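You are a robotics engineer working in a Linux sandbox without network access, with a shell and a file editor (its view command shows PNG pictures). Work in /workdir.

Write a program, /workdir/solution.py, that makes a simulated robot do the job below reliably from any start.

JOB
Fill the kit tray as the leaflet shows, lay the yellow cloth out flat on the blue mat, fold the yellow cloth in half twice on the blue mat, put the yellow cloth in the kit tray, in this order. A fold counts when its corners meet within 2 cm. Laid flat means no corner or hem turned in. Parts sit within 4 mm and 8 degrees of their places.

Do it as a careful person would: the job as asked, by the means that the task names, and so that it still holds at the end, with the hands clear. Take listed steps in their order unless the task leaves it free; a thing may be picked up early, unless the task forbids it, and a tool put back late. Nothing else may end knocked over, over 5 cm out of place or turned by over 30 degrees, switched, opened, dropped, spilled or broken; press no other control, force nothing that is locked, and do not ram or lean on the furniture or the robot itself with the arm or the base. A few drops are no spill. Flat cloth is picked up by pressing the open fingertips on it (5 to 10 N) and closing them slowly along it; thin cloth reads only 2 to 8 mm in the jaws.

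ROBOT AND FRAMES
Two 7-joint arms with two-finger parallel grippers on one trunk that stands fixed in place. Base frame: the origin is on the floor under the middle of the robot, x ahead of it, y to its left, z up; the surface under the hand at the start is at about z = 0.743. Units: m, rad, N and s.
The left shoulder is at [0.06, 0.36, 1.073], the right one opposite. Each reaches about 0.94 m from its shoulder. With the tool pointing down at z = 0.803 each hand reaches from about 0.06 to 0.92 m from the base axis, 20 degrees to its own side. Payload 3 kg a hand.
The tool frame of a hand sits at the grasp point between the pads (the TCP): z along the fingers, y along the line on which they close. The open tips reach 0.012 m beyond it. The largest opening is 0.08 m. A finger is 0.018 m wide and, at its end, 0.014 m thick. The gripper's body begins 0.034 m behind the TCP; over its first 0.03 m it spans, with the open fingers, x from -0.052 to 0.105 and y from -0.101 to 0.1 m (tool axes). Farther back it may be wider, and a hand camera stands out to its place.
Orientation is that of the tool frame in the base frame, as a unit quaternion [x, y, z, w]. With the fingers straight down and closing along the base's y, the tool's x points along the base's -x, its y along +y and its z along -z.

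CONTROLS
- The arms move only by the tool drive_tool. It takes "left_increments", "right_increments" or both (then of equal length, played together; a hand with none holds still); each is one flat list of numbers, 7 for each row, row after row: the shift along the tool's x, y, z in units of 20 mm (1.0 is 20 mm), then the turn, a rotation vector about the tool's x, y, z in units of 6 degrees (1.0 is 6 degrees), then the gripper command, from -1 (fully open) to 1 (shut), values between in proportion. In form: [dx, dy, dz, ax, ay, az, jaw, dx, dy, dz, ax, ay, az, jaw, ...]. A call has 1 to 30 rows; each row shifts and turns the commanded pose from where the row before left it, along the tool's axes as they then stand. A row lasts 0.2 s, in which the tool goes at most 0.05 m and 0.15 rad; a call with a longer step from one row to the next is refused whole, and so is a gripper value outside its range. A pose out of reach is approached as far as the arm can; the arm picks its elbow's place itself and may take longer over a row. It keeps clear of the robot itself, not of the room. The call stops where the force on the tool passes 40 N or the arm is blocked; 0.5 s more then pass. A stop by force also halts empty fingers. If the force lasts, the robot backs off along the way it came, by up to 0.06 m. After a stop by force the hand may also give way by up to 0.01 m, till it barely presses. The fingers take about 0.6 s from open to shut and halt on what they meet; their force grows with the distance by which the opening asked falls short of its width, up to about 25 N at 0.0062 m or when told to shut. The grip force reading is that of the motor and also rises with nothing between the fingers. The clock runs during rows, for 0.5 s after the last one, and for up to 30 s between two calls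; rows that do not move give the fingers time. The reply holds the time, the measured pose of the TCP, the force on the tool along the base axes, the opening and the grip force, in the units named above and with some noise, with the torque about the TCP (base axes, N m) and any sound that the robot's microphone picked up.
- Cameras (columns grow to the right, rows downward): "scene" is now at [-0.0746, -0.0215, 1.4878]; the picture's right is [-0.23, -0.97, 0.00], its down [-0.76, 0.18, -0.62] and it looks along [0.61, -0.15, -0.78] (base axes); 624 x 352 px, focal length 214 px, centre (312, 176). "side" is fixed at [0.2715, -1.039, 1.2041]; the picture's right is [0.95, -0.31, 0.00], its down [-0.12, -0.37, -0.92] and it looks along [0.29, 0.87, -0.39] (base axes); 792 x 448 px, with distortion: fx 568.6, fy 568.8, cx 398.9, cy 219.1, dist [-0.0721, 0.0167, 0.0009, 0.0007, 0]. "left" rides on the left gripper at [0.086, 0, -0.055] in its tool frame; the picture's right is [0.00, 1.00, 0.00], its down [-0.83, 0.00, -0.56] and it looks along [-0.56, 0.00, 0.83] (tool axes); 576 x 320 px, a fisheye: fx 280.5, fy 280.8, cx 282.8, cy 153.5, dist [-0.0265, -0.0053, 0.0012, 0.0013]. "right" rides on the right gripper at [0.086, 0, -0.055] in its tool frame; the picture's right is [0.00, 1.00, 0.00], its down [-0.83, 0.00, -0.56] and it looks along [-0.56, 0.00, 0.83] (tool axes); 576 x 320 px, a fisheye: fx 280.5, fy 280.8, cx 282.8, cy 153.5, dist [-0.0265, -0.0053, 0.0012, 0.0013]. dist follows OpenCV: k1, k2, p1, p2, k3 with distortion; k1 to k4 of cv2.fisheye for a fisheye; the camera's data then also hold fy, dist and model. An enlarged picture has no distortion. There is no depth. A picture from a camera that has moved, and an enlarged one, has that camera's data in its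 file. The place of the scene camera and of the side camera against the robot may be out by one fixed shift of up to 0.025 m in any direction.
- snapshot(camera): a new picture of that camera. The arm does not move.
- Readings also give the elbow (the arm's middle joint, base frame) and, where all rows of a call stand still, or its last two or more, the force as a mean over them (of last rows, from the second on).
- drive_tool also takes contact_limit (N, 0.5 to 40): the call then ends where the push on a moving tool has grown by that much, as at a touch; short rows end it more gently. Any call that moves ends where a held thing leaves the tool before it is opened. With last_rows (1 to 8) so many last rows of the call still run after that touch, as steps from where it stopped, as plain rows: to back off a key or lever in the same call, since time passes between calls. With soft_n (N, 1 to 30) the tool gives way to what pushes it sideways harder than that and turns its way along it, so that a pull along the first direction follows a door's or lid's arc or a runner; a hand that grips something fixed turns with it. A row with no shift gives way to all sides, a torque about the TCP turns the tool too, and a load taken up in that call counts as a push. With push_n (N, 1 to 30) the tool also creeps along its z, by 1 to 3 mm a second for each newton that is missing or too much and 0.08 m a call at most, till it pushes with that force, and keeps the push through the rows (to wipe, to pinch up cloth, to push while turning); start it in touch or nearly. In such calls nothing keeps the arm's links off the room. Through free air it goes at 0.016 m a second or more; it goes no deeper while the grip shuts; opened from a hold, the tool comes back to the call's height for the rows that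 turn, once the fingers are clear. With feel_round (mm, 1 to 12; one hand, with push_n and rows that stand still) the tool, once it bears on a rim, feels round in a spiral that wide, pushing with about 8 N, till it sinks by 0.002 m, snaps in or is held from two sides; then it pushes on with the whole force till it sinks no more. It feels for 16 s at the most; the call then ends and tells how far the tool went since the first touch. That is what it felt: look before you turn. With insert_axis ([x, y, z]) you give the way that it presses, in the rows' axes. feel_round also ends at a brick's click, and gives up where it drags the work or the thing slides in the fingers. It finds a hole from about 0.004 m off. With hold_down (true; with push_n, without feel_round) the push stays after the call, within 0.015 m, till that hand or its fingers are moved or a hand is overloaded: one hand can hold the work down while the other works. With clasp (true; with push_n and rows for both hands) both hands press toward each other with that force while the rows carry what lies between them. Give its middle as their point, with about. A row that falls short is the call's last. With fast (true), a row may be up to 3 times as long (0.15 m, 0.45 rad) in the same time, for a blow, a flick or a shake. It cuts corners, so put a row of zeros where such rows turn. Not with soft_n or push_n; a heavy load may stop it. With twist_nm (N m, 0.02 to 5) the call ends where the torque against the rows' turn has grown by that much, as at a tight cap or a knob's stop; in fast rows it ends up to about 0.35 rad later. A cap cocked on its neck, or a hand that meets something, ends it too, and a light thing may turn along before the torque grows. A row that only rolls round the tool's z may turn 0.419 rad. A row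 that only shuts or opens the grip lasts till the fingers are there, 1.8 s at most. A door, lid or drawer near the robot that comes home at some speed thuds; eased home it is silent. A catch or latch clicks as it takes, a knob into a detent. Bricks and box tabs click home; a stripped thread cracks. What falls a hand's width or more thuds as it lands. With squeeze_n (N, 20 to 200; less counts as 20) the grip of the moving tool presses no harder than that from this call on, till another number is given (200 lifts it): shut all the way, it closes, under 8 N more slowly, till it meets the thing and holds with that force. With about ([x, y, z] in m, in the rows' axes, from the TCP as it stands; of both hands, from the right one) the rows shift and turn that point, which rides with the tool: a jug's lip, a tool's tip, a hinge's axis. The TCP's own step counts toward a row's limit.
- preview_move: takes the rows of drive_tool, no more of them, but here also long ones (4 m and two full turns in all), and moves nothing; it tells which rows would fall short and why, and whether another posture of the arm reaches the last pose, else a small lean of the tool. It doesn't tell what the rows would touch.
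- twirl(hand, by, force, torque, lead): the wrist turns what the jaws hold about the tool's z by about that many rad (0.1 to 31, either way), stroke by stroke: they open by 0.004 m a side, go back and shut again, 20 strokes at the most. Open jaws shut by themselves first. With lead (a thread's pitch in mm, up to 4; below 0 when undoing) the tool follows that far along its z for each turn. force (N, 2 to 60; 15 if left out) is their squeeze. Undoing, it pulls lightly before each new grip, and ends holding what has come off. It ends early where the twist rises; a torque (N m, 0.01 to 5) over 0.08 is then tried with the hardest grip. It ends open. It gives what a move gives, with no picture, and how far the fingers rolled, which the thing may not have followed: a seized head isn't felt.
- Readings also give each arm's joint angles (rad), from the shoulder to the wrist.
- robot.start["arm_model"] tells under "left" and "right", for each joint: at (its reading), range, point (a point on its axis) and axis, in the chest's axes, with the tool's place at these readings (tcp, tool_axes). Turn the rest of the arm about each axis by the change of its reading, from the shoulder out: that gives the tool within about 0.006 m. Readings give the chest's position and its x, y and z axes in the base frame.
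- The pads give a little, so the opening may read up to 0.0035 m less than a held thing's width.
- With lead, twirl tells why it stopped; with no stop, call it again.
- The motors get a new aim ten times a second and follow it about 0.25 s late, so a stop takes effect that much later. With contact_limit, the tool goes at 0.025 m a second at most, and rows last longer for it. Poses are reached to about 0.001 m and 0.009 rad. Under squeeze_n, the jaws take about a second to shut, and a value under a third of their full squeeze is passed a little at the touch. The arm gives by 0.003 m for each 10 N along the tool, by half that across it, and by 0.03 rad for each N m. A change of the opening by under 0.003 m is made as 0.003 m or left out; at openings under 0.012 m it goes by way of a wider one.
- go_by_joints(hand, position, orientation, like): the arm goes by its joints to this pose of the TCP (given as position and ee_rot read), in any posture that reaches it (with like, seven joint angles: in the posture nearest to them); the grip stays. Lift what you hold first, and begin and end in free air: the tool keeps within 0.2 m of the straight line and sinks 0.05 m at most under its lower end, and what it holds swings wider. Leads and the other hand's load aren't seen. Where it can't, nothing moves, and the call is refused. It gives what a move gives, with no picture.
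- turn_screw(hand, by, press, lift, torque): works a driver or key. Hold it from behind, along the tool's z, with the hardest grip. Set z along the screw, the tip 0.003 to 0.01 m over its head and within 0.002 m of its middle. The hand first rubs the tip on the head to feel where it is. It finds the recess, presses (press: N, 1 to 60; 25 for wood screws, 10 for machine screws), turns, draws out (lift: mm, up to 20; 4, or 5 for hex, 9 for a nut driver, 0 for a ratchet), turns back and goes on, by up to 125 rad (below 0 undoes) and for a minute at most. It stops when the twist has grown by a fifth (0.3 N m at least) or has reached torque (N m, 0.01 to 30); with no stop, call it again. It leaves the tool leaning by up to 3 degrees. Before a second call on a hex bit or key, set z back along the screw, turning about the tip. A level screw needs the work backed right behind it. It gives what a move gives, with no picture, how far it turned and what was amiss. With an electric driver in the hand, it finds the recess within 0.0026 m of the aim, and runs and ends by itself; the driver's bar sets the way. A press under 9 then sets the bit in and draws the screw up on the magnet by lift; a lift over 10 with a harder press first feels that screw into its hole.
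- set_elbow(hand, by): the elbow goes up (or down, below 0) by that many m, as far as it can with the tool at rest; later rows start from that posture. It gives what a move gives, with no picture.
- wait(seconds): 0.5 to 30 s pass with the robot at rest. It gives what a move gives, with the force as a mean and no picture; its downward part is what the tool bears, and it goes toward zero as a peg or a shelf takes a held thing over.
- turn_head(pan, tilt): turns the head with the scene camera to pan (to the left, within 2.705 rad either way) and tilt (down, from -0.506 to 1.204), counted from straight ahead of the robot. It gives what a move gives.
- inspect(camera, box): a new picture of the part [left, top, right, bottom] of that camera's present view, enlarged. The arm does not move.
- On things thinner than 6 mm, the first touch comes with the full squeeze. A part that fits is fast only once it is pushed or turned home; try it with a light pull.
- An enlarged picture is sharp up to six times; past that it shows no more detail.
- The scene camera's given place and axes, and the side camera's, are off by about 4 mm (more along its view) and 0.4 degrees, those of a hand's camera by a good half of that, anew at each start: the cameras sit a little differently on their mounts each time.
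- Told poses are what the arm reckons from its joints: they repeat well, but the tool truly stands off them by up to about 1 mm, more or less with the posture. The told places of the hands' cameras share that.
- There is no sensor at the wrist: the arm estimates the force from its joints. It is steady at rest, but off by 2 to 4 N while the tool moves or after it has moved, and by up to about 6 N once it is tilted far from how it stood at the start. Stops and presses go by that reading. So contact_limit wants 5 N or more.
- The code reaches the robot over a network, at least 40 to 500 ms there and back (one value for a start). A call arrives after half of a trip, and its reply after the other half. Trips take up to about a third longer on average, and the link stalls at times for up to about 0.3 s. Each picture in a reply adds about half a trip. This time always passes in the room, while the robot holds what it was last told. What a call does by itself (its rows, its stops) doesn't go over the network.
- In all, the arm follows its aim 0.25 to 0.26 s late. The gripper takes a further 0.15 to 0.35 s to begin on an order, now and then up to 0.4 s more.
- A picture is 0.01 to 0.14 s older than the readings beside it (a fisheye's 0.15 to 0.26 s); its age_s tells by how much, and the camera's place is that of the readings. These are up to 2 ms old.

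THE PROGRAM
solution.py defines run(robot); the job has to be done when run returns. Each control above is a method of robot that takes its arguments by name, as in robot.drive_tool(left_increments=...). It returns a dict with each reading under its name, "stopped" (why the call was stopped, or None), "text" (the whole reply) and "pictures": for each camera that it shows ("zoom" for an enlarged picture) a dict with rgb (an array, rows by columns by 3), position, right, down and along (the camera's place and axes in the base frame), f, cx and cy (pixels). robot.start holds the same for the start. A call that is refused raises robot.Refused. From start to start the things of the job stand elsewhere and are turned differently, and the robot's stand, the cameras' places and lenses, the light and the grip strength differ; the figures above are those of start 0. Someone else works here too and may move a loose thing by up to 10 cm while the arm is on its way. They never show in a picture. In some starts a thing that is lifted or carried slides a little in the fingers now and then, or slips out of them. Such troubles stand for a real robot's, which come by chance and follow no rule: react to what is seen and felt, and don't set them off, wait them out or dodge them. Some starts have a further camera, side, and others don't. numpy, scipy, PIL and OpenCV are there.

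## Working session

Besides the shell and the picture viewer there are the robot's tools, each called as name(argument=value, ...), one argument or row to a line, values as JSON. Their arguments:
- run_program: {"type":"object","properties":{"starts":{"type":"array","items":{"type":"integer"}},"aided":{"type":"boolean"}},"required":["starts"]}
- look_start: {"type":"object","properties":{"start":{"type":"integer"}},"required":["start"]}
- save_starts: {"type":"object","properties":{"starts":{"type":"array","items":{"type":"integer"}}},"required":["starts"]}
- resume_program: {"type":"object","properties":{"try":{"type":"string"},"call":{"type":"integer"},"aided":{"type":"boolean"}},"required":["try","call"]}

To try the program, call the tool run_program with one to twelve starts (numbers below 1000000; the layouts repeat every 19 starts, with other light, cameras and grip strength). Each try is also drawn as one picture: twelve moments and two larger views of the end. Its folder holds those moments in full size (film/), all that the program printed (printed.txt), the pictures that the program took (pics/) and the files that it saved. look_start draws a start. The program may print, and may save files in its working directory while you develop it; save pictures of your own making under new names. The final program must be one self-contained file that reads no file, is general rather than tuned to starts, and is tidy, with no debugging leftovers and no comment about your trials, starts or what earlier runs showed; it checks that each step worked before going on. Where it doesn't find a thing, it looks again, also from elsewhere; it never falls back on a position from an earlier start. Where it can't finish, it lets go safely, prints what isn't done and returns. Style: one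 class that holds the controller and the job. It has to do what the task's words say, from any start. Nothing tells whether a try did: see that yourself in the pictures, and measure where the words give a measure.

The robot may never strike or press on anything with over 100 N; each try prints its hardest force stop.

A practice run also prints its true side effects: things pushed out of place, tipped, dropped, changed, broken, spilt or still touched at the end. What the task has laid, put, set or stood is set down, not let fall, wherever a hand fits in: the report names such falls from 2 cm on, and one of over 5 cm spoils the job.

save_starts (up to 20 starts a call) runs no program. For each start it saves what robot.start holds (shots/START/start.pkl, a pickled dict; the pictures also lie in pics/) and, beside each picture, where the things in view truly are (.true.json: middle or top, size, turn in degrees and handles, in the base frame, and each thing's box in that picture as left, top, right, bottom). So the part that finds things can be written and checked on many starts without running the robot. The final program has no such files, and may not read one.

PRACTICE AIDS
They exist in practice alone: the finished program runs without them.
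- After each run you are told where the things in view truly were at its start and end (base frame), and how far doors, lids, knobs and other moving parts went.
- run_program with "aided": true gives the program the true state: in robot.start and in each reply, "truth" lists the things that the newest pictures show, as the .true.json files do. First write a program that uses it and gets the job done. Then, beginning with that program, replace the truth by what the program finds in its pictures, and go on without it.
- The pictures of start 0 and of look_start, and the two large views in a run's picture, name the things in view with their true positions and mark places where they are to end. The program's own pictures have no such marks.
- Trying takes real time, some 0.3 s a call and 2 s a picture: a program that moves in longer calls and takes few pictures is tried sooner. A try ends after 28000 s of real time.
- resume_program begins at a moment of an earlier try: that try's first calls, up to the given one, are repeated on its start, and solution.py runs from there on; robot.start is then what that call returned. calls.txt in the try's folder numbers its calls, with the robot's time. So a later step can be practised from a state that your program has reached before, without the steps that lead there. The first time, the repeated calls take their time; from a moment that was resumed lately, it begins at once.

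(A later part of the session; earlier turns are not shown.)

```bash
cd /workdir && cat dev/top.py dev/hook.py dev/chook.py dev/fx.py dev/d2.py dev/d3.py; cat dev/mk.sh dev/mkr.sh dev/ev.sh dev/res.sh
```

```text
    # ------------------------------------------------------------------ the whole job

    def check_kit(self):
        """Makes sure that the parts still sit in their places."""
        self.use('right')
        self.find_tray()
        self.seated = [colour for colour in PARTS if self.is_seated(colour)]
        if len(self.seated) < len(PARTS):
            raise LookupError('not all parts sit in their places any more')

    def retire(self):
        """Sets down what the hands still hold and takes them clear."""
        for hand in HANDS:
            at = self.aim[hand][0]
            if self.holds_cloth(hand):
                self.move({hand: dict(at=[at[0], at[1], min(at[2], 0.775)])}, step=0.005, contact_limit=6)
                self.let_go(hand, 0.08)
        self.part()
        for hand in HANDS:
            self.use(hand)

    def work(self):
        steps = {'fill the tray': self.fill_tray, 'lay out, fold and stow the cloth': self.pack_cloth,
                 'check the tray': self.check_kit}
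        try:
            self.use('right')
            self.find_mat()
            for name in list(steps):
                steps[name]()
                del steps[name]
        except (LookupError, self.robot.Refused) as trouble:
            print(f'Not done: {"; ".join(steps)} ({trouble}).')
        try:
            self.retire()
        except self.robot.Refused as trouble:
            print(f'Not done: take the hands clear ({trouble}).')


def run(robot):
    Job(robot).work()


import builtins, functools, traceback, pickle, time as _time
_log=open('log.txt','w'); _depth=[0]
def print(*a): builtins.print('  '*_depth[0],*a,file=_log); _log.flush()
def _f(v):
    if isinstance(v,np.ndarray): return str(np.round(v,4).tolist()) if v.size<14 else f'arr{v.shape}'
    if isinstance(v,(float,np.floating)): return '%.4g'%v
    if isinstance(v,dict): return 'pic' if 'rgb' in v else '{'+','.join(f'{k}:{_f(x)}' for k,x in v.items())+'}'
    if isinstance(v,(list,tuple)): return '('+','.join(_f(x) for x in v)+')' if len(v)<12 else f'list{len(v)}'
    return 'fn' if callable(v) else str(v)
def trace(*names):
    for n in names:
        raw=Job.__dict__[n]; static=isinstance(raw,staticmethod); f=raw.__func__ if static else raw
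        def w(self,*a,_f0=f,_n=n,_s=static,**k):
            print(f'{_n}',*map(_f,a),f"t={self.state['time']:.0f} c={self.ncall}"); _depth[0]+=1
            try: r=_f0(*a,**k) if _s else _f0(self,*a,**k)
            finally: _depth[0]-=1
            if r is not None: print(f' {_n} ->',_f(r))
            return r
        setattr(Job,n,w)
Job.ncall=0
_call=Job.call
def call(self,name,**k):
    r=_call(self,name,**k); self.ncall+=name!='preview_move'
    if name not in('snapshot','inspect') and (r.get('stopped') or 'push_n' in k or 'contact_limit' in k):
        hs=[h for h in HANDS if h+'_increments' in k]
        print('~',self.ncall,{a:b for a,b in k.items() if 'incr' not in a},(r['stopped'] or '')[:75],*[f"{h[0]}{r[h+'_position']} F{r[h+'_contact_force']} w{r[h+'_gripper_width']}" for h in hs])
        if 'feel_round' in k: print(r['text'][:400])
    return r
Job.call=call
_move=Job.move
def move(self,*l,**k):
    r=_move(self,*l,**k)
    if not r and not self.state['stopped']: print('SHORT',_f(l[-1]),self.state['left_position'],self.state['right_position'])
    return r
Job.move=move
_peak=Job.peak
def peak(s,g):
    r=_peak(s,g); print('peak',_f(r)); return r
Job.peak=staticmethod(peak)
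def truth(J,name,key=None):
    tr=J.state.get('truth') or []
    for t in (tr['things'] if isinstance(tr,dict) else tr):
        if t['name'].startswith(name) and (key is None or key in t): return t
def run(robot):
    J=Job(robot); t0=_time.time()
    try: dev(J)
    except Exception: _depth[0]=0; print(traceback.format_exc()); builtins.print('EXC',traceback.format_exc()[-200:])
    print('end t',J.state['time'],'calls',J.ncall,'real',round(_time.time()-t0))

Job.nv=0; Job.tag=''
def spread(t):
    k=np.array(t['own_corners'])[:,:2]; D=np.linalg.norm(k[:,None]-k[None],axis=2)
    return [round(D[i,j]*1000) for i,j in((0,1),(2,3),(1,2),(0,3),(0,2),(1,3))]
_outline=Job.outline
def outline(self,pic,centre,*a,**k):
    r=_outline(self,pic,centre,*a,**k); t=truth(self,'yellow cloth'); c=self.mat+[0,0.04] if abs(centre[1]-self.mat[1])<0.2 else centre
    self.dc=c; g=self.grid(c,0.27,0.001); im=np.ascontiguousarray(np.uint8(np.clip(self.plan(pic,g,CLOTH_TOP),0,255))[::-1,::-1,::-1])
    if t:
        for i,kk in enumerate(t['own_corners']): q=px(self,kk); cv2.circle(im,q,4,(0,0,255),1); cv2.putText(im,str(i),(q[0]+6,q[1]),0,0.9,(0,0,255),2)
    area=0 if r is None else cv2.contourArea(np.float32(r))/0.09
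    self.nv+=1; cv2.putText(im,f"{self.nv} {self.tag} {area:.2f}",(5,32),0,1.1,(255,255,255),2); self.im=im; cv2.imwrite(f'v{self.nv:02d}.png',im)
    print(f'VIEW {self.nv} {self.tag} c={self.ncall} area {area:.3f}',t and (t['lies_open'],spread(t),t['top_z']),'j3',self.state['left_joint angles'][2],self.state['right_joint angles'][2])
    pickle.dump(dict(outline=r,truth=t,mat=self.mat,pic={**pic,'rgb':np.uint8(np.clip(pic['rgb'],0,255))}),open(f'o{self.nv:02d}.pkl','wb'))
    return r
Job.outline=outline
def px(J,k): return (int((J.dc[1]+0.27-k[1])*1000),int((J.dc[0]+0.27-k[0])*1000))
_pinch=Job.pinch
def pinch(self,grips,jaws=0.045,*a,**k):
    if self.nv:
        for h,(p,yaw) in grips.items(): d=self.heading(yaw+90)*jaws/2; cv2.line(self.im,px(self,p-d),px(self,p+d),(0,255,0),3)
        cv2.imwrite(f'v{self.nv:02d}.png',self.im)
    r=_pinch(self,grips,jaws,*a,**k); print('pinch ->',r,[self.width(h) for h in grips]); return r
Job.pinch=pinch
def clear_parts(J):
    P=[truth(J,c+(' tape' if c==TAPE else ' service')) for c in PARTS]
    J.use('right'); J.find_mat(); J.tray=J.mat+[-0.03,-0.345]; J.tray_turn=0; J.seats={'yellow':J.tray+[0.11,-0.0145]}
    J.calibrate('right',[*J.seats['yellow'],RACK],lambda p,g:J.seat_score(p,'yellow',g),90); J.use('left')
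    J.cloth_cells=np.zeros((0,2)); J.parts={c:np.array(t['centre'][:2]) for c,t in zip(PARTS,P) if t}
    for i,c in enumerate(list(J.parts)):
        p=J.parts[c]; yaw=J.free_yaw('left',c); del J.parts[c]; z=0.76 if c==TAPE else 0.774; q=np.array([max(J.mat[0]-0.17,0.36)+0.06*i,J.mat[1]+0.68])
        L=lambda p,z,**k:{'left':dict(at=[*p,z],**k)}
        J.move(L(p,0.86,yaw=yaw,pitch=0,jaws=0.08 if c==TAPE else 0.044),dict(L(p,z),step=0.03),{'left':dict(jaws=0)},step=0.05,rest=2)
        J.move(L(p,0.85),L(np.maximum(p,[0.36,-1]),0.85),L(q,0.85,yaw=-90),L(q,z+0.006),{'left':dict(jaws=0.08)},L(q,0.87),step=0.05)
    print('STATE',dict(mat=J.mat.tolist(),shift=J.camera_shift['right'].tolist(),gain=J.gain['right'].tolist()))
def restore(J,st):
    J.mat=np.array(st['mat']); J.tray=J.mat+[-0.03,-0.345]; J.tray_turn=0; J.camera_shift['right']=np.array(st['shift']); J.gain['right']=np.array(st['gain']); J.balanced['right']=True
    if 'tray' in st: J.tray=np.array(st['tray']); J.tray_turn=st['turn']; J.seats={k:np.array(v) for k,v in st['seats'].items()}

def look(J,tag):
    J.use('right'); J.tag=tag; o=J.see_cloth(); J.tag=''; return o
def area(o): return cv2.contourArea(np.float32(o))/0.09

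def find(J):
    o=look(J,'T1')
    if o is None or o[:,1].mean()>J.mat[1]+0.17:
        c=J.mat+[0.1,0.3] if o is None else o.mean(0); J.use('left'); o=J.see_cloth('left',c-J.mat)
    return o
def state(run):
    import ast
    return ast.literal_eval([l for l in open(f'/workdir/runs/{run}/log.txt') if 'STATE' in l][0].split('STATE')[1].strip())
Job.ns=0
def closeup(J,p,tag,yaw=0,pitch=-10):
    pic=J.close_look('right',[*p,0.745],yaw,pitch,jaws=0.08); im=np.ascontiguousarray(np.uint8(np.clip(pic['rgb'],0,255))[...,::-1]); t=truth(J,'yellow cloth')
    if t:
        for i,k in enumerate(t['own_corners']): q=tuple(int(v) for v in J.project(pic,k)); cv2.circle(im,q,5,(0,0,255),1)
    h,w=im.shape[:2]; s=min(h,w)//3; im=cv2.resize(im[h//2-s:h//2+s,w//2-s:w//2+s],(300,300)); cv2.putText(im,tag,(5,25),0,0.8,(255,255,255),2); J.ns+=1; cv2.imwrite(f's{J.ns:02d}.png',im)
def own(J):
    J.call('snapshot',camera='scene'); t=truth(J,'yellow cloth'); return np.array(t['own_corners'])
Job.debug=lambda J,tag:None
def sidecam(J,tag,p,half=0.2,cam='scene'):
    sc=dict(J.call('snapshot',camera=cam)['pictures'][cam]); H,W=sc['rgb'].shape[:2]
    p=np.array(p,float); u=J.project(sc,p); r=half/np.linalg.norm(p-sc['position'])*sc['f']
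    box=[int(np.clip(v,0,m)) for v,m in zip([u[0]-r,u[1]-r,u[0]+r,u[1]+r],[W,H,W,H])]
    im=np.ascontiguousarray(J.call('inspect',camera=cam,box=box)['pictures']['zoom']['rgb'][...,::-1]); t=truth(J,'yellow cloth')
    h,w=im.shape[:2]; s=min(h,w)//2; im=cv2.resize(im[h//2-s:h//2+s,w//2-s:w//2+s],(400,400))
    cv2.putText(im,tag,(10,24),0,0.8,(0,0,255),2); J.ns+=1; cv2.imwrite(f's{J.ns:02d}.png',im); print(tag,J.position('left'),J.position('right'),t and t['own_corners'])

for _n in ('unroll','smooth','turn_over','unfold'):
    def _w(self,o,*a,_f0=getattr(Job,_n),_n=_n):
        r=_f0(self,o,*a); self.tag=_n[:2]+(str(a[0]) if a else ''); return r
    setattr(Job,_n,_w)
def gaps(J):
    k=np.array(truth(J,'yellow cloth')['own_corners'])[:,:2]; D=np.linalg.norm(k[:,None]-k[None],axis=2)
    return sorted(int(D[i,j]*1000) for i in range(4) for j in range(i))
def show(J,tag,k0=None):
    k=own(J); print('RES',tag,' | '.join('%d %d z%d'%(*(1000*(k[i,:2]-(0 if k0 is None else k0[i,:2]))),1000*(k[i,2]-.744)) for i in range(4))); return k
def prof(J,tag,hands=HANDS,box=(208,170,358,300)):
    ims=[]
    for h in hands:
        pic=J.call('inspect',camera=h,box=list(box))['pictures']['zoom']; im=np.ascontiguousarray(pic['rgb'][...,::-1]); t=truth(J,'yellow cloth')
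        if t:
            for k in t['own_corners']: q=tuple(int(v) for v in np.clip(J.project(pic,k),-999,9999)); cv2.circle(im,q,5,(0,0,255),2)
        im=cv2.resize(im,(460,int(460*im.shape[0]/im.shape[1])),interpolation=cv2.INTER_AREA); ims.append(im[:,::-1] if h=="left" else im)
    im=np.ascontiguousarray(np.vstack([i[40:40+460//len(ims)] if len(ims)>1 else i for i in ims])); cv2.putText(im,tag,(5,24),0,0.8,(0,0,255),2); J.ns+=1; cv2.imwrite(f's{J.ns:02d}.png',im)
def cpic(J,p,tag,yaw=0):
    pic=J.close_look('right',[*p,0.748],yaw,J.steepest('right',p,0.64,0.8),jaws=0.08); t=truth(J,'yellow cloth'); J.nc=getattr(J,'nc',0)+1
    pickle.dump(dict(truth=t,tag=tag,p=p,view=J.nv,pic={**pic,'rgb':np.uint8(np.clip(pic['rgb'],0,255))}),open(f'c{J.nc:02d}.pkl','wb'))
def _dbg(J,tag):
    k=own(J); hs=[h for h in HANDS if J.opening[h]==0 and J.aim[h][0][2]<1.0]; m=np.mean([J.position(h)[:2] for h in hs or HANDS],0)
    print('DBG',tag,[J.width(h) for h in hs],' | '.join('%d %d z%d'%(*(1000*(q[:2]-m)),1000*(q[2]-.744)) for q in k))
Job.debug=_dbg
_bi=Job.bite
def bite(J,grips,*a):
    r=_bi(J,grips,*a); print('pinch ->',r,[J.width(h) for h in grips]); return r
Job.bite=bite
_isf=Job.is_folded
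def is_folded(J,o,n):
    r=_isf(J,o,n); g=gaps(J); g=g[:2] if n==1 else g[-1:]; print(f'RES f{n}','T' if r else 'F',g,'c',J.ncall)
    if max(g)<90:
        P=J.square(o,STRIP_TURN if n<3 else -80)[0]
        for p in P[:2 if n==1 else 1]: cpic(J,p,f'f{n}')
    return max(g)<=30
Job.is_folded=is_folded
_lf=Job.lay_flat
def lay_flat(J):
    o=_lf(J); t=truth(J,'yellow cloth'); print('RES flat',t['lies_open'],min(spread(t)[:4]),min(spread(t)[4:]),'t',int(J.state['time']),'c',J.ncall); return o
Job.lay_flat=lay_flat
trace('unfold','turn_over','smooth','unroll','first_fold','second_fold','stow','fetch','advance','check_kit')
def dev(J):
    clear_parts(J); J.t0=J.state['time']; print('RES start t',int(J.t0),'c',J.ncall)
    _fl=J.flatness
    def fl(o):
        if J.state['time']>J.t0+CAP and J.share(o)<0.8 or J.state['time']>J.t0+CAP+150: raise LookupError('time')
        return _fl(o)
    J.flatness=fl
    try:
        while True: print('RES done' if J.fold_and_stow(J.lay_flat()) else 'RES redo')
    except LookupError as e: print('Not done',e)
CAP=750
trace('unfold','turn_over','smooth','unroll','first_fold','second_fold','stow','fetch')
def dev(J):
    restore(J,ST); print('RES',J.fold_and_stow(J.lay_flat()))
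cd /workdir/dev; cat job.py cloth.py top.py hook.py chook.py fx.py $1.py > /workdir/solution.py; python3 -m py_compile /workdir/solution.py
cd /workdir/dev; cat job.py cloth.py top.py hook.py chook.py fx.py $1.py > /workdir/solution.py; echo "ST=$(grep -h STATE /workdir/runs/$2/log.txt | sed 's/.*STATE//')" >> /workdir/solution.py; python3 -m py_compile /workdir/solution.py
cd /workdir; for d in $(ls -d runs/$1_start* | sort -t t -k3 -n); do echo "${d##*start}: $(grep -E 'Not done|length|SHORT|pinch ->|left the|passed its|blocked|Error|apart|^ *RES|^end|^ *(unroll|smooth|fetch|turn_over|unfold) arr' $d/log.txt | sed -E 's/.*length (0\.[0-9]{3}).*/L\1/; s/.*apart 0\.([0-9]{1,3})[0-9]* 0\.([0-9]{1,3})[0-9]* (.).*/A\1-\2\3/; s/.*pinch -> T.*/p/; s/.*pinch -> F[a-z]* (.*)/pF\1/; s/.*SHORT.*/SHORT/; s/.*left the tool.*/LOST/; s/.*passed its.*/FORCE/; s/.*blocked.*/BLOCK/; s/^ *RES//; s/^ *(unroll|fetch|smooth|turn_over|unfold|fold) arr[^)]*\) ?(-?[0-9]?).*/\1\2/' | tr '\n' ' ')"; done
cd /workdir; r=$(ls runs | tail -1); echo $r; grep -E "RES|DBG|hems|Error|line |SHORT|left the|passed its|blocked|jam|pinch ->|folded|missing" runs/$r/log.txt | cut -c1-200
python3 - $r ${1:-310} ${2:-6} <<'PY'
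import sys,glob,cv2,os,numpy as np
run,w,per=sys.argv[1],int(sys.argv[2]),int(sys.argv[3]); fs=sorted(glob.glob(f'/workdir/runs/{run}/v[0-9]*.png'))+sorted(glob.glob(f'/workdir/runs/{run}/s[0-9]*.png'))
ims=[cv2.imread(f) for f in fs]; ims=[cv2.resize(i,(w,int(w*i.shape[0]/i.shape[1])),interpolation=cv2.INTER_AREA) for i in ims]
H=max(i.shape[0] for i in ims); ims=[np.pad(i,((0,H-i.shape[0]+4),(0,2),(0,0))) for i in ims]; ims+=[np.zeros_like(ims[0])]*(-len(ims)%per)
cv2.imwrite('/workdir/dev/m.png',np.vstack([np.hstack(ims[i:i+per]) for i in range(0,len(ims),per)]))
PY
```

```bash
cd /workdir && sed -n 1,330p dev/job.py
```

```text
"""Fills the kit tray, lays the cloth flat, folds it twice and puts it in the tray."""
import cv2
import numpy as np
from scipy.spatial.transform import Rotation

HANDS = ('left', 'right')
SHOULDER = {'left': np.array([0.06, 0.36]), 'right': np.array([0.06, -0.36])}
EASY_YAW = {'left': -65, 'right': 50}
CAMERA_PLACE = np.array([0.086, 0.0, -0.055])
CAMERA_AXIS = np.array([-0.56, 0.0, 0.83])
CLOSE_BOX = (173, 43, 393, 263)
CLOTH_BOX = (110, 0, 456, 250)
CLOSE = 0.19
STRAIGHT_DOWN = -34
TIPS = 0.012

TABLE, MAT, TRAY_FLOOR, RACK, RIM, POST = 0.740, 0.743, 0.744, 0.762, 0.780, 0.778
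FUSES = ('yellow', 'blue', 'red', 'green')
TAPE = 'purple'
PARTS = FUSES + (TAPE,)
MAT_SIDES, TRAY_SIDES = (0.42, 0.40), (0.308, 0.228)
CARRY, CARRY_STEP = 0.797, 0.025
SIDE = 0.30
CLOTH_TOP = MAT + 0.002
TOUCH = 0.7565
SWING = ((0.14, 1), (0.55, 1), (0.96, 1), (0.65, 0.79), (0.38, 0.38), (0.14, 0.12), (0.07, 0.08), (0, 0.06), (0, 0.03), (0, 0))
TRAIL = ((0, 0.42), (0.12, 0.385), (0.24, 0.32), (0.35, 0.23), (0.44, 0.125), (0.51, 0.04), (0.56, 0.018))
UNROLL = ((3, 0.05), (2, 0.05), (1.6, 0.3), (1.1, 0.6), (0.3, 0.55), (0.3, 0.1))
BITE, TILT, LAYER = 0.039, 1.2, 0.0012
STROKE = ((0.005, 0), (0.02, 0.005), (0.032, 0.002))
DRAPE = ((0.18, 0.165), (0.18, 0.138), (0.11, 0.103), (0.05, 0.058), (0.015, 0.023), (0, 0.008))
STRIP_TURN = -30
CLOTH_PLACE = -0.04
RELAY = np.array([-0.1, 0.08])
FUSE_RADIUS, FUSE_HEIGHT, FUSE_GRIP = 0.011, 0.050, 0.034
TAPE_RADIUS, TAPE_HEIGHT, TAPE_GRIP = 0.028, 0.019, 0.020

# hue, half range of the hue, least saturation; in pictures balanced on the table top
COLOURS = {'yellow': (45, 15, 0.54), 'red': (3, 16, 0.42), 'green': (128, 36, 0.30),
           'blue': (219, 22, 0.22), 'purple': (280, 28, 0.28)}
TABLE_COLOUR = np.array([1.0, 0.883, 0.68])


class Job:
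    """The controller of both arms, the picture analysis and the steps of the job."""

    def __init__(self, robot):
        self.robot = robot
        self.state = dict(robot.start)
        self.aim, self.opening = {}, {}
        for hand in HANDS:
            self.settle(hand, True)
            self.opening[hand] = self.width(hand) if self.width(hand) > 0.012 else 0.0
        self.gain = {hand: np.ones(3) for hand in HANDS}
        self.camera_shift = {hand: np.zeros(3) for hand in HANDS}
        self.mat = self.tray = None
        self.seats, self.parts, self.last_seen, self.mistaken, self.seated = {}, {}, {}, {}, []
        self.balanced, self.calibrated = dict.fromkeys(HANDS, False), dict.fromkeys(HANDS, False)

    # ------------------------------------------------------------------ geometry

    @staticmethod
    def unit(v):
        return v / np.maximum(np.linalg.norm(v, axis=-1, keepdims=True), 1e-9)

    @staticmethod
    def heading(angle):
        return np.array([np.cos(np.radians(angle)), np.sin(np.radians(angle))])

    @staticmethod
    def angle(v):
        return float(np.degrees(np.arctan2(v[1], v[0])))

    @staticmethod
    def nearest(angle, wanted, period=180):
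        """The angle, changed by whole periods, that lies nearest to the wanted one."""
        return wanted + (angle - wanted + period / 2) % period - period / 2

    @staticmethod
    def tool(yaw, pitch=0.0, roll=0.0):
        """Fingers down; the camera faces against yaw, pitch leans the wrist that way, roll lifts the finger at yaw + 90."""
        return Rotation.from_euler('ZYX', [yaw, -pitch, roll], degrees=True) * Rotation.from_quat([0, 1, 0, 0])

    # ------------------------------------------------------------------ controller

    def call(self, name, **arguments):
        reply = getattr(self.robot, name)(**arguments)
        self.state.update(reply)
        return reply

    def position(self, hand):
        return np.array(self.state[hand + '_position'])

    def width(self, hand):
        return self.state[hand + '_gripper_width']

    def settle(self, hand, turned):
        """Takes the measured place as the commanded one, and the measured turn too if it has left the aim."""
        turn = Rotation.from_quat(self.state[hand + '_ee_rot'])
        if not turned and (turn * self.aim[hand][2].inv()).magnitude() < 0.025:
            self.aim[hand] = (self.position(hand), *self.aim[hand][1:])
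            return
        yaw, pitch, roll = (turn * self.tool(0).inv()).as_euler('ZYX', degrees=True)
        self.aim[hand] = (self.position(hand), (self.nearest(yaw, EASY_YAW[hand], 360), -pitch, roll), turn)

    def move(self, *legs, step=0.04, rest=0, **options):
        """Drives through the legs and tells whether the hands arrived.

        A leg gives each hand a dict with some of at, yaw, pitch, roll and jaws, and may set its step or rows.
        """
        hands = [hand for hand in HANDS if any(hand in leg for leg in legs)]
        now = {h: np.r_[self.aim[h][0], self.aim[h][1], self.opening[h]] for h in hands}
        path = {hand: [] for hand in hands}
        for leg in legs:
            goal, rows = {}, 1
            for hand in hands:
                wish, old = leg.get(hand, {}), now[hand]
                goal[hand] = new = np.r_[wish.get('at', old[:3]), [
                    wish.get(name, value) for name, value in zip(('yaw', 'pitch', 'roll', 'jaws'), old[3:])]]
                rows = max(rows, np.linalg.norm(new[:3] - old[:3]) / leg.get('step', step),
                           np.linalg.norm(new[3:6] - old[3:6]) / 8.0)
            rows = leg.get('rows', int(np.ceil(rows - 1e-6)))
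            for hand in hands:
                path[hand] += list(np.linspace(now[hand], goal[hand], rows + 1)[1:])
            now = goal
        for hand in hands:
            path[hand] += [now[hand]] * rest
        for first in range(0, len(path[hands[0]]), 30):
            rows = {hand + '_increments': self.increments(hand, path[hand][first:first + 30]) for hand in hands}
            reply = self.call('drive_tool', **rows, **options)
            stopped = reply['stopped'] or ''
            off = {hand: np.linalg.norm(self.position(hand) - self.aim[hand][0]) for hand in hands}
            for hand in hands:
                if stopped or off[hand] > 0.0012:
                    self.settle(hand, 'now the measured one' in stopped)
            if stopped or max(off.values()) > 0.012 and 'push_n' not in options:
                return False
        return True

    def reach(self, hand, **wish):
        """Moves one hand through free air and takes out what it is then still off."""
        self.move({hand: wish})
        for _ in range(2):
            off = np.linalg.norm(self.position(hand) - wish['at'])
            if off > 0.0007 and not self.state['stopped']:
                self.settle(hand, False)
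                self.move({hand: wish})
        return np.linalg.norm(self.position(hand) - wish['at']) < 0.003

    def increments(self, hand, poses):
        rows = []
        for pose in poses:
            at, _, turn = self.aim[hand]
            new = self.tool(*pose[3:6])
            rows += [*turn.inv().apply(pose[:3] - at) / 0.02, *(turn.inv() * new).as_rotvec() / np.radians(6),
                     np.clip(1 - pose[6] / 0.04, -1, 1)]
            self.aim[hand], self.opening[hand] = (pose[:3], tuple(pose[3:6]), new), pose[6]
        return [float(value) for value in rows]

    def raised(self, hand, z):
        """A leg's entry that takes the hand straight up to z, if it is lower."""
        at = self.aim[hand][0]
        return dict(at=[at[0], at[1], max(at[2], z)])

    def travel(self, hand, wish):
        """Takes the hand up and through free air by its joints, which also gives the arm its usual posture."""
        if self.aim[hand][0][2] < 0.89 or self.opening[hand] != wish.get('jaws', self.opening[hand]):
            self.move({hand: dict(self.raised(hand, 0.9), jaws=wish.get('jaws', self.opening[hand]))}, step=0.05)
        way = np.radians(self.angle(np.subtract(wish['at'][:2], SHOULDER[hand])))
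        inward = 1 if hand == 'right' else -1
        like = [inward * way, 0, 0, 2.2, 0, 0.8, inward * (way - np.radians(wish['yaw']))]
        try:
            self.call('go_by_joints', hand=hand, position=[float(value) for value in wish['at']],
                      orientation=self.tool(wish['yaw'], wish['pitch']).as_quat().tolist(), like=np.array(like).tolist())
        except self.robot.Refused:
            self.move({hand: wish}, step=0.05, rest=2)
        else:
            self.settle(hand, True)

    def aside(self, hand):
        """A leg's entry for the place where a hand waits, out of the other one's way."""
        if hand == 'left':
            return dict(at=[0.48, 0.44, 1.12], yaw=0, pitch=0, roll=0)
        return dict(at=[0.45, -0.45, 1.08], yaw=0, pitch=0, roll=0)

    # ------------------------------------------------------------------ pictures

    def picture(self, hand, box=None):
        if box is None:
            picture = dict(self.call('snapshot', camera=hand)['pictures'][hand])
        else:
            picture = dict(self.call('inspect', camera=hand, box=list(box))['pictures']['zoom'])
        picture['position'] = picture['position'] + self.aim[hand][2].apply(self.camera_shift[hand])
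        picture['rgb'] = np.float32(picture['rgb'] * self.gain[hand])
        return picture

    def viewpoint(self, point, distance, yaw, pitch):
        """A leg's entry that has the hand's camera look at the point."""
        at = np.asarray(point) - self.tool(yaw, pitch).apply(CAMERA_PLACE + distance * CAMERA_AXIS)
        return dict(at=at, yaw=yaw, pitch=pitch, roll=0)

    def balance(self, hand, picture):
        """Sets the camera's colour gains so that the table top has its usual colour."""
        hue, saturation, value = cv2.split(cv2.cvtColor(picture['rgb'], cv2.COLOR_RGB2HSV))
        table = (hue > 18) & (hue < 58) & (saturation > 0.15) & (saturation < 0.52) & (value > 45)
        if table.mean() > 0.03:
            gain = 150 * TABLE_COLOUR / np.median(picture['rgb'][table], axis=0)
            self.gain[hand] = self.gain[hand] * gain
            picture['rgb'] = np.float32(picture['rgb'] * gain)
            self.balanced[hand] = True

    @staticmethod
    def project(picture, points):
        ray = np.asarray(points, float) - picture['position']
        x, y, z = ray @ picture['right'], ray @ picture['down'], ray @ picture['along']
        if picture.get('model') == 'fisheye':
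            radius = np.hypot(x, y) + 1e-9
            angle = np.arctan2(radius, z)
            scale = angle * (1 + sum(k * angle ** (2 * i + 2) for i, k in enumerate(picture['dist']))) / radius
        else:
            scale = 1 / np.maximum(z, 1e-6)
        return np.stack([picture['cx'] + picture['f'] * x * scale,
                         picture['cy'] + picture.get('fy', picture['f']) * y * scale], -1)

    @staticmethod
    def grid(centre, half, cell):
        """The x and y of the cells of a square map."""
        steps = np.arange(-round(half / cell), round(half / cell) + 1) * cell
        return np.stack(np.meshgrid(centre[0] + steps, centre[1] + steps, indexing='ij'), -1)

    def plan(self, picture, grid, z, layer=None):
        """The picture, or a layer made of it, as a map of the level plane at z."""
        pixels = np.float32(self.project(picture, np.dstack([grid, np.full(grid.shape[:2], z)])))
        return cv2.remap(picture['rgb'] if layer is None else layer, pixels - 0.5, None, cv2.INTER_LINEAR)

    @staticmethod
    def tint(rgb, colour):
        """From 0 to 1 for each pixel: how well it has the colour."""
        hue, saturation, value = cv2.split(cv2.cvtColor(cv2.GaussianBlur(rgb, (0, 0), 0.7), cv2.COLOR_RGB2HSV))
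        if colour == 'grey':
            return np.clip((0.30 - saturation) / 0.14, 0, 1) * np.clip((value - 70) / 30, 0, 1)
        middle, spread, least = COLOURS[colour]
        off = np.abs((hue - middle + 180) % 360 - 180)
        return (np.clip(2.5 - 2 * off / spread, 0, 1) * np.clip(0.5 + (saturation - least) / 0.16, 0, 1)
                * np.clip((value - 15) / 20, 0, 1))

    @staticmethod
    def ring_mean(layer, cell, inner, outer):
        """The mean of the map over a ring round each cell."""
        n = int(outer / cell) + 1
        radius = np.hypot(*np.mgrid[-n:n + 1, -n:n + 1])
        kernel = np.clip(outer / cell + 0.5 - radius, 0, 1)
        if inner:
            kernel *= np.clip(radius - inner / cell + 0.5, 0, 1)
        return cv2.filter2D(layer, -1, np.float32(kernel / kernel.sum()))

    @staticmethod
    def peak(score, grid):
        """The place and the height of the map's highest peak."""
        i, j = np.unravel_index(np.argmax(score), score.shape)
        near = np.s_[max(i - 4, 0):i + 5, max(j - 4, 0):j + 5]
        weight = np.clip(score[near] - (score[i, j] - 0.08), 0, None)
        return np.tensordot(weight, grid[near], 2) / weight.sum(), float(score[i, j])

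    # ------------------------------------------------------------------ finding things

    def rectangle(self, picture, colour, z, sides):
        """The middle and the turn of the rectangle of this colour and size (along x, along y), or None."""
        grid = self.grid(picture['position'], 0.7, 0.002)
        mask = np.uint8(self.plan(picture, grid, z, self.tint(picture['rgb'], colour)) > 0.4)
        mask = cv2.morphologyEx(mask, cv2.MORPH_CLOSE, np.ones((3, 3), np.uint8))
        for contour in cv2.findContours(mask, cv2.RETR_EXTERNAL, cv2.CHAIN_APPROX_NONE)[0]:
            if cv2.contourArea(contour) * 0.002 ** 2 > 0.5 * sides[0] * sides[1]:
                middle, size, turn = cv2.minAreaRect(np.float32(grid[contour[:, 0, 1], contour[:, 0, 0]]))
                if np.abs(np.sort(size) - np.sort(sides)).max() < 0.03:
                    return np.array(middle), self.nearest(turn, 0, 90)
        return None

    def fuse_score(self, picture, colour, grid, floor):
        """How well a fuse of this colour, standing on the floor at each cell, fits the picture."""
        cell = grid[1, 0, 0] - grid[0, 0, 0]
        tint = self.tint(picture['rgb'], colour)
        levels = [self.plan(picture, grid, floor + height, tint) for height in (0.020, 0.028, 0.036)]
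        body = np.min([self.ring_mean(level, cell, 0.005, 0.009) for level in levels], axis=0)
        around = self.ring_mean(levels[1], cell, 0.02, 0.026)
        grey = self.plan(picture, grid, floor + FUSE_HEIGHT, self.tint(picture['rgb'], 'grey'))
        top = self.plan(picture, grid, floor + FUSE_HEIGHT, tint)
        tip = self.ring_mean(grey * (1 - top), cell, 0, 0.004) - 0.5 * self.ring_mean(grey, cell, 0.006, 0.009)
        return body * (0.45 * (1 - around) + 0.8 * np.clip(tip, 0, 1))

    def lying_fuse(self, picture, colour, grid, floor, free=True):
        """The middle, the score and the tip's direction of the best fit of a fuse that lies on its side."""
        cell = grid[1, 0, 0] - grid[0, 0, 0]
        vivid = self.tint(picture['rgb'], colour) * np.clip(np.ptp(picture['rgb'], axis=2) / 90, 0, 1.2)
        vivid, grey = (self.plan(picture, grid, floor + FUSE_RADIUS, layer)
                       for layer in (vivid, self.tint(picture['rgb'], 'grey')))
        offsets = self.grid((0, 0), 0.036, cell)
        scores = []
        for direction in range(0, 360, 10):
            along, across = offsets @ self.heading(direction), np.abs(offsets @ self.heading(direction + 90))

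            def mean(layer, start, end, inner, outer):
                kernel = np.float32((along > start) & (along < end) & (across >= inner) & (across < outer))
                return cv2.filter2D(layer, -1, kernel / kernel.sum())

            body = np.minimum(mean(vivid, -0.02, -0.008, 0, 0.01), mean(vivid, -0.002, 0.014, 0, 0.008))
            outside = (mean(vivid, -0.02, 0.01, 0.012, 0.018) + mean(vivid, -0.03, -0.021, 0, 0.011)
                       + mean(vivid, 0.015, 0.026, 0.008, 0.014)) / 3
            ends = (mean(grey, -0.025, -0.02, 0, 0.01) + mean(grey, 0.02, 0.025, 0, 0.004)) / 2
            scores.append((0.6 * (body - outside) + 0.8 * ends * np.minimum(2 * body, 1)) * free)
        direction = int(np.argmax([score.max() for score in scores]))
        return *self.peak(scores[direction], grid), 10 * direction

    def tape_score(self, picture, grid, floor):
        cell = grid[1, 0, 0] - grid[0, 0, 0]
        top = self.plan(picture, grid, floor + TAPE_HEIGHT, self.tint(picture['rgb'], TAPE))
        return (self.ring_mean(top, cell, 0.021, TAPE_RADIUS) - self.ring_mean(top, cell, 0.013, 0.020)
                - 0.3 * self.ring_mean(top, cell, TAPE_RADIUS, 0.034))

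    def part_score(self, picture, colour, grid, floor):
        if colour == TAPE:
            return self.tape_score(picture, grid, floor)
        return self.fuse_score(picture, colour, grid, floor)

    def seat_score(self, picture, colour, grid):
        """How well the ring of this colour, or for the tape the post, fits the picture at each cell."""
        cell = grid[1, 0, 0] - grid[0, 0, 0]
        bright = picture['rgb'].max(axis=2) / 130
        if colour == TAPE:
            top = self.plan(picture, grid, POST, self.tint(picture['rgb'], 'grey') * bright)
```

```bash
cd /workdir && sed -n 331,640p dev/job.py; grep -E "RES|DBG|pinch|~" runs/077_start32/log.txt | cut -c1-220
```

```text
            return self.ring_mean(top, cell, 0.009, 0.013) - self.ring_mean(top, cell, 0.013, 0.017)
        ring = self.plan(picture, grid, RACK, self.tint(picture['rgb'], colour) * bright)
        return (self.ring_mean(ring, cell, 0.012, 0.0165) - 0.5 * self.ring_mean(ring, cell, 0.008, 0.012)
                - 0.5 * self.ring_mean(ring, cell, 0.0165, 0.021))

    @staticmethod
    def steepest(hand, spot, near, far):
        """The pitch that has the camera look down on the spot as steeply as the arm's reach allows."""
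        return float(np.interp(np.linalg.norm(spot[:2] - SHOULDER[hand]), [near, far], [-30, -4]))

    def overview(self, hand, spot, box=None, distance=0.47):
        """A picture from high above the spot."""
        view = self.viewpoint([*spot, TABLE], distance, 0, self.steepest(hand, spot, 1.07 - distance, 0.82))
        self.travel(hand, dict(view, jaws=0.08))
        self.move({hand: view})
        picture = self.picture(hand, box)
        if not self.balanced[hand]:
            self.balance(hand, picture)
        return picture

    def close_look(self, hand, point, yaw, pitch, **jaws):
        """An enlarged picture of the point from near by."""
        view = dict(self.viewpoint(point, CLOSE, yaw, pitch), **jaws)
        legs = [{hand: self.raised(hand, 0.85)}]
        if abs(yaw - self.aim[hand][1][0]) > 45 and min(pitch, self.aim[hand][1][1]) < -10:
            legs += [{hand: dict(pitch=0)}, {hand: dict(view, pitch=0)}]
        self.move(*legs, {hand: view}, rest=2)
        return self.picture(hand, CLOSE_BOX)

    def find_rectangle(self, colour, z, sides, spots):
        """Looks from above one spot after the other till the whole rectangle is seen."""
        for spot in spots:
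            for _ in range(2):
                picture = self.overview('right', spot)
                found = self.rectangle(picture, colour, z, sides)
                if found is not None and np.linalg.norm(found[0] - spot) < 0.12:
                    return found
                grid = self.grid(spot, 0.45, 0.005)
                share = self.ring_mean(self.plan(picture, grid, z, self.tint(picture['rgb'], colour)), 0.005, 0, 0.15)
                middle, score = self.peak(share, grid)
                if score < 0.4:
                    break
                spot = middle if found is None else found[0]
        raise LookupError(f'nothing {colour} of {sides[0]} by {sides[1]} m is to be seen')

    def find_mat(self):
        spots = [(0.58, -0.07), (0.45, -0.2), (0.65, 0.05)]
        if self.mat is not None:
            spots.insert(0, self.mat)
        self.mat, _ = self.find_rectangle('blue', MAT, MAT_SIDES, np.array(spots))

    def find_tray(self):
        first = self.mat + [0, -0.35] if self.tray is None else self.tray
        spots = np.array([first, (0.55, -0.4), (0.45, -0.55), (0.6, -0.25)])
        self.tray, self.tray_turn = self.find_rectangle('red', RIM, TRAY_SIDES, spots)

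    def calibrate(self, hand, point, score, yaw):
        """Corrects the camera's place by what it sees of one thing from two opposite sides."""
        seen = []
        for side in (yaw - 180, yaw):
            picture = self.close_look(hand, point, side, STRAIGHT_DOWN)
            grid = self.grid(point, 0.02, 0.0005)
            seen.append(self.peak(score(picture, grid), grid))
        error = (seen[1][0] - seen[0][0]) / 2
        if min(seen[0][1], seen[1][1]) > 0.3 and np.linalg.norm(error) < 0.008 and abs(self.aim[hand][1][0] - yaw) < 5:
            self.camera_shift[hand] = self.camera_shift[hand] - self.aim[hand][2].inv().apply([*error, 0])
            self.calibrated[hand] = True

    def find_seats(self):
        """Finds the tray, and in it the four rings and the post."""
        for _ in range(3):
            self.find_tray()
            picture = self.picture('right', (143, 33, 423, 313))
            grid = self.grid(self.tray, 0.17, 0.001)
            found = {c: self.peak(self.seat_score(picture, c, grid), grid) for c in PARTS}
            self.seats.update({c: spot for c, (spot, score) in found.items() if score > 0.3})
            if len(self.seats) == len(PARTS):
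                break
        else:
            raise LookupError('the rings and the post of the tray are not to be seen')
        if not self.calibrated['right']:
            self.calibrate('right', [*self.seats['yellow'], RACK],
                           lambda picture, grid: self.seat_score(picture, 'yellow', grid), 90)

    def find_parts(self, hand, spot, wanted):
        """Notes the loose parts, and the cloth, that are seen from above the spot."""
        picture = self.overview(hand, spot, (123, 0, 443, 300))
        grid = self.grid(spot, 0.3, 0.001)
        coarse = grid[::5, ::5]
        self.cloth_cells = coarse[self.plan(picture, coarse, 0.76, self.tint(picture['rgb'], 'yellow')) > 0.5]
        for colour in PARTS[len(self.seated):]:
            free = np.ones(grid.shape[:2], bool)
            for place in [*self.seats.values(), *self.mistaken.get(colour, [])]:
                free &= np.linalg.norm(grid - place, axis=-1) > 0.02
            place, score = self.peak(self.part_score(picture, colour, grid, TABLE + 0.001) * free, grid)
            if score < 0.55 and colour == wanted != TAPE:
                middle, fit, _ = self.lying_fuse(picture, colour, grid[::2, ::2], TABLE, free[::2, ::2])
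                if fit > score:
                    place, score = middle, fit
            if score > (0.35 if colour == wanted else 0.55):
                self.parts[colour] = place

    def floor(self, spot):
        """The height of what a thing at this spot stands on."""
        if np.all(np.abs(spot - self.tray) < np.array(TRAY_SIDES) / 2):
            return TRAY_FLOOR
        return MAT if np.all(np.abs(spot - self.mat) < np.array(MAT_SIDES) / 2) else TABLE

    # ------------------------------------------------------------------ the kit

    def use(self, hand):
        """Takes the other hand out of the way."""
        other = HANDS[hand == 'left']
        if np.linalg.norm(self.aim[other][0] - self.aside(other)['at']) > 0.02:
            self.travel(other, self.aside(other))

    def fill_tray(self):
        self.find_seats()
        for colour in PARTS:
            if not any(self.advance(colour) for _ in range(16)):
                raise LookupError(f'the {colour} part could not be put in its place')
            self.seated.append(colour)

    def advance(self, colour):
        """Takes the part one step toward its seat, and tells whether it now sits there."""
        if not self.search(colour):
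            self.mistaken.clear()
            return False
        hand = 'right' if np.linalg.norm(self.parts[colour] - SHOULDER['right']) < 0.74 else 'left'
        self.use(hand)
        spot, direction = self.locate(hand, colour)
        if spot is None:
            return False
        if direction is not None:
            if hand == 'right' and np.linalg.norm(spot - self.mat - RELAY) < 0.08 and 55 < direction < 125:
                self.stand_up(colour, spot, direction)
            else:
                self.lay_ready(hand, colour, spot, direction)
        elif self.pick(hand, colour, spot):
            if hand == 'right':
                return self.insert(colour) and self.is_seated(colour)
            self.set_down(hand, colour, TAPE_GRIP if colour == TAPE else FUSE_GRIP)
        return False

    def search(self, colour):
        """Looks for a part where it was last, then over the whole table."""
        spots = [self.mat + offset for offset in ((-0.08, 0.36), (0, 0), (0, -0.35), (0.1, 0.45), (-0.18, 0.2))]
        if colour in self.last_seen:
            spots.insert(0, self.last_seen[colour])
        for spot in spots:
            if colour not in self.parts:
                spot = np.clip(spot, [0.35, -0.55], [0.7, self.mat[1] + 0.5])
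                hand = 'left' if spot[1] > self.mat[1] + 0.15 else 'right'
                self.use(hand)
                self.find_parts(hand, spot, colour)
        return colour in self.parts

    def free_yaw(self, hand, colour):
        """The turn of the hand that keeps the open fingers farthest from the part's neighbours."""
        spot = self.parts[colour]
        others = [place for c, place in self.parts.items() if c not in (colour, TAPE)]
        cloth = self.cloth_cells[np.linalg.norm(self.cloth_cells - spot, axis=1) > 0.018]
        best = self.angle(spot - SHOULDER[hand]) + (0 if hand == 'left' else 20)

        def room(yaw):
            fingers = spot + np.outer([-0.045, -0.03, 0.03, 0.045], self.heading(yaw + 90))
            gaps = [np.linalg.norm(fingers - place, axis=1).min() - FUSE_RADIUS for place in others]
            if len(cloth):
                gaps.append(np.linalg.norm(fingers[:, None] - cloth, axis=2).min() + 0.005)
            if self.floor(spot) == TRAY_FLOOR:
                gaps.append((np.array(TRAY_SIDES) / 2 - np.abs(fingers - self.tray)).min())
            return min(gaps + [0.035]) - 1e-5 * abs(yaw - best)

        return max(best + np.arange(-90, 90, 10), key=room)

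    def locate(self, hand, colour):
        """Looks at the part from just above: its place or None, and for a fallen fuse its tip's direction."""
        yaw = self.free_yaw(hand, colour)
        spot = self.last_seen[colour] = self.parts.pop(colour)
        for _ in range(3):
            floor = self.floor(spot)
            height = TAPE_HEIGHT if colour == TAPE else FUSE_HEIGHT
            picture = self.close_look(hand, [*spot, floor + height], yaw, 0, jaws=0.08)
            grid = self.grid(spot, 0.06, 0.0005)
            seen, score = self.peak(self.part_score(picture, colour, grid, floor), grid)
            if score < 0.85 and colour != TAPE:
                picture = self.close_look(hand, [*spot, floor + 0.03], yaw, self.steepest(hand, spot, 0.64, 0.8))
                middle, fit, direction = self.lying_fuse(picture, colour, self.grid(spot, 0.06, 0.001), floor)
                seen, score = self.peak(self.part_score(picture, colour, grid, floor), grid)
                if fit > max(score, 0.5):
                    return middle, direction
            if score < 0.45:
                break
            if np.linalg.norm(seen - spot) < 0.015:
                return seen, None
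            spot = seen
        self.mistaken.setdefault(colour, []).append(spot)
        return None, None

    def holds(self, hand, colour):
        """Whether the part is in the jaws; if not, the place is noted for the search."""
        diameter = 2 * (TAPE_RADIUS if colour == TAPE else FUSE_RADIUS)
        if self.opening[hand] == 0 and diameter - 0.006 < self.width(hand) < diameter + 0.004:
            return True
        self.last_seen[colour] = self.position(hand)[:2]
        self.mistaken.clear()
        return False

    def let_go(self, hand, jaws):
        self.move({hand: dict(jaws=jaws)}, rest=1)
        self.move({hand: self.raised(hand, 0.86)}, step=0.02)

    def take(self, hand, colour, at, **pose):
        """Comes down on a part, grips it and lifts it."""
        jaws = 0.08 if colour == TAPE else 0.044
        if (self.reach(hand, at=np.add(at, [0, 0, 0.042]), jaws=jaws, **pose)
                and self.move({hand: dict(at=at)}, step=0.005, contact_limit=9)):
            self.move({hand: dict(jaws=0.0)}, rest=2)
        if self.holds(hand, colour):
            self.move({hand: self.raised(hand, at[2] + CARRY - TABLE)}, step=0.02)
        if self.holds(hand, colour):
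            return True
        self.let_go(hand, jaws)
        return False

    def pick(self, hand, colour, spot):
        return self.take(hand, colour, [*spot, self.floor(spot) + (TAPE_GRIP if colour == TAPE else FUSE_GRIP)], pitch=0)

    def set_down(self, hand, colour, grip, **pose):
        """Puts the held part on the mat, where both hands can take it."""
        spots = [self.mat + RELAY + offset for offset in ((0, 0), (0, -0.07), (0.06, -0.03))]
        spot = max(spots, key=lambda s: min([0.09] + [np.linalg.norm(s - p) for p in self.parts.values()]))
        self.move({hand: dict(at=[*spot, CARRY + grip], **pose)}, step=CARRY_STEP)
        if self.holds(hand, colour):
            self.move({hand: dict(at=[*spot, MAT + grip + 0.02])})
            self.move({hand: dict(at=[*spot, MAT + grip - 0.003])}, step=0.003, contact_limit=6)
            self.parts[colour] = spot
        self.let_go(hand, 0.08 if colour == TAPE else 0.044)

    def lay_ready(self, hand, colour, middle, direction):
        """Lays a fallen fuse on the mat with its tip to the left, ready to be stood up."""
        turn = self.nearest(90 - direction, 0, 360)
        yaw = self.nearest(direction, EASY_YAW[hand] - turn / 2)
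        if self.take(hand, colour, [*middle, self.floor(middle) + 0.015], yaw=yaw, pitch=0):
            self.set_down(hand, colour, 0.015, yaw=yaw + turn)

    def stand_up(self, colour, middle, direction):
        """Grips a fallen fuse with the hand leaning over its tip, and leans the hand the other way."""
        if self.take('right', colour, [*middle + 0.009 * self.heading(direction), MAT + 0.017], yaw=direction, pitch=-42):
            self.set_down('right', colour, 0.037, pitch=35)

    def insert(self, colour):
        """Carries the held part to the rack and puts it in its ring or over the post."""
        hand, tape = 'right', colour == TAPE
        grip = TAPE_GRIP if tape else FUSE_GRIP
        self.move({hand: dict(at=[*self.mat + [0, -0.1], CARRY + grip], yaw=90)}, step=CARRY_STEP)
        for _ in range(3):
            if not self.holds(hand, colour):
                return False
            seat = self.seats[colour]
            picture = self.close_look(hand, [*seat + [0, 0.02], POST if tape else RACK], 90, STRAIGHT_DOWN)
            if not self.holds(hand, colour):
                return False
            grid = self.grid(seat, 0.015, 0.0005)
            seat, score = self.peak(self.seat_score(picture, colour, grid), grid)
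            if score < 0.3:
                self.set_down(hand, colour, grip)
                self.find_seats()
                return False
            self.seats[colour] = seat
            self.move({hand: dict(at=[*seat, RACK + grip + 0.04], pitch=0)})
            if not self.holds(hand, colour):
                return False
            if self.lower_tape(seat) if tape else self.lower_fuse(seat):
                self.let_go(hand, 0.066 if tape else 0.032)
                self.last_seen[colour] = seat
                return True
            self.move({hand: self.raised(hand, 0.84)}, step=0.02)
        self.set_down(hand, colour, grip)
        return False

    def lower_fuse(self, seat):
        hand, home = 'right', TRAY_FLOOR + FUSE_GRIP
        self.reach(hand, at=[*seat, home + 0.035])
        self.move({hand: dict(at=[*seat, home - 0.002])}, step=0.003, contact_limit=6)
        if self.position(hand)[2] > home + 0.011:
            self.move({hand: {}, 'rows': 10}, push_n=9, feel_round=5)
        return self.position(hand)[2] < home + 0.012

    def lower_tape(self, seat):
        hand, lowest = 'right', RIM + TIPS + 0.0015
        self.reach(hand, at=[*seat, lowest + 0.02])
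        self.move({hand: dict(at=[*seat, lowest])}, step=0.003, contact_limit=6)
        return self.position(hand)[2] < lowest + 0.002

    def is_seated(self, colour):
        floor, height = (RACK, TAPE_HEIGHT) if colour == TAPE else (TRAY_FLOOR, FUSE_HEIGHT)
        seat = self.seats[colour]
        picture = self.close_look('right', [*seat, floor + height], 0, 0, jaws=0.08)
        grid = self.grid(seat, 0.03, 0.0005)
        spot, score = self.peak(self.part_score(picture, colour, grid, floor), grid)
        return score > 0.35 and np.linalg.norm(spot - seat) < 0.009
   ~ 8 {'push_n': 6}  l[0.3913, 0.0623, 0.7565] F[0.2, -4.3, 5.7] w0.0 r[0.4084, -0.2095, 0.7565] F[-1.3, 4.3, 6.9] w0.0
   ~ 17 {'push_n': 6}  l[0.6664, 0.085, 0.7566] F[-0.7, -3.7, 5.3] w0.0 r[0.6828, -0.1873, 0.7563] F[-1.9, 4.8, 5.4] w0.0
 RES flat 1.0 292 414 t 460 c 24
   ~ 26 {'push_n': 9}  l[0.5451, 0.056, 0.7565] F[-0.5, 0.5, 9.0] w0.0019 r[0.5552, -0.18, 0.756] F[0.0, -0.2, 9.7] w0.0019
   pinch -> True [0.0019, 0.0019]
   DBG up [0.0019, 0.0019] -131 63 z33 | -128 70 z33 | 131 -61 z32 | 125 -68 z32
   DBG down [0.0019, 0.0019] -193 -39 z0 | -192 -35 z0 | 63 -185 z0 | 60 -188 z2
   ~ 33 {'push_n': 5}  l[0.5068, 0.085, 0.7562] F[-1.2, -0.3, 2.8] w0.0497 r[0.7131, -0.0357, 0.7553] F[-1.2, -0.6, 1.8] w0.0497
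 RES f1 T [3, 4] c 40
   ~ 46 {'push_n': 11}  l[0.5851, -0.0255, 0.7578] F[-1.5, -1.7, 9.7] w0.0029 r[0.5355, -0.1082, 0.758] F[-1.5, 0.1, 11.4] w0.0029
   pinch -> True [0.0029, 0.0026]
   DBG up [0.0029, 0.0026] -53 -66 z51 | -43 -47 z28 | -46 -73 z51 | -37 -74 z50
   DBG down [0.0029, 0.0029] -143 -11 z2 | -148 13 z3 | -137 -19 z4 | -134 -21 z0
   ~ 53 {'push_n': 5}  l[0.6615, -0.0547, 0.759] F[-0.5, -0.8, 3.1] w0.0497 r[0.6118, -0.138, 0.7582] F[-1.6, 0.1, 3.5] w0.0499
 RES f2 F [37] c 60
 RES False
```

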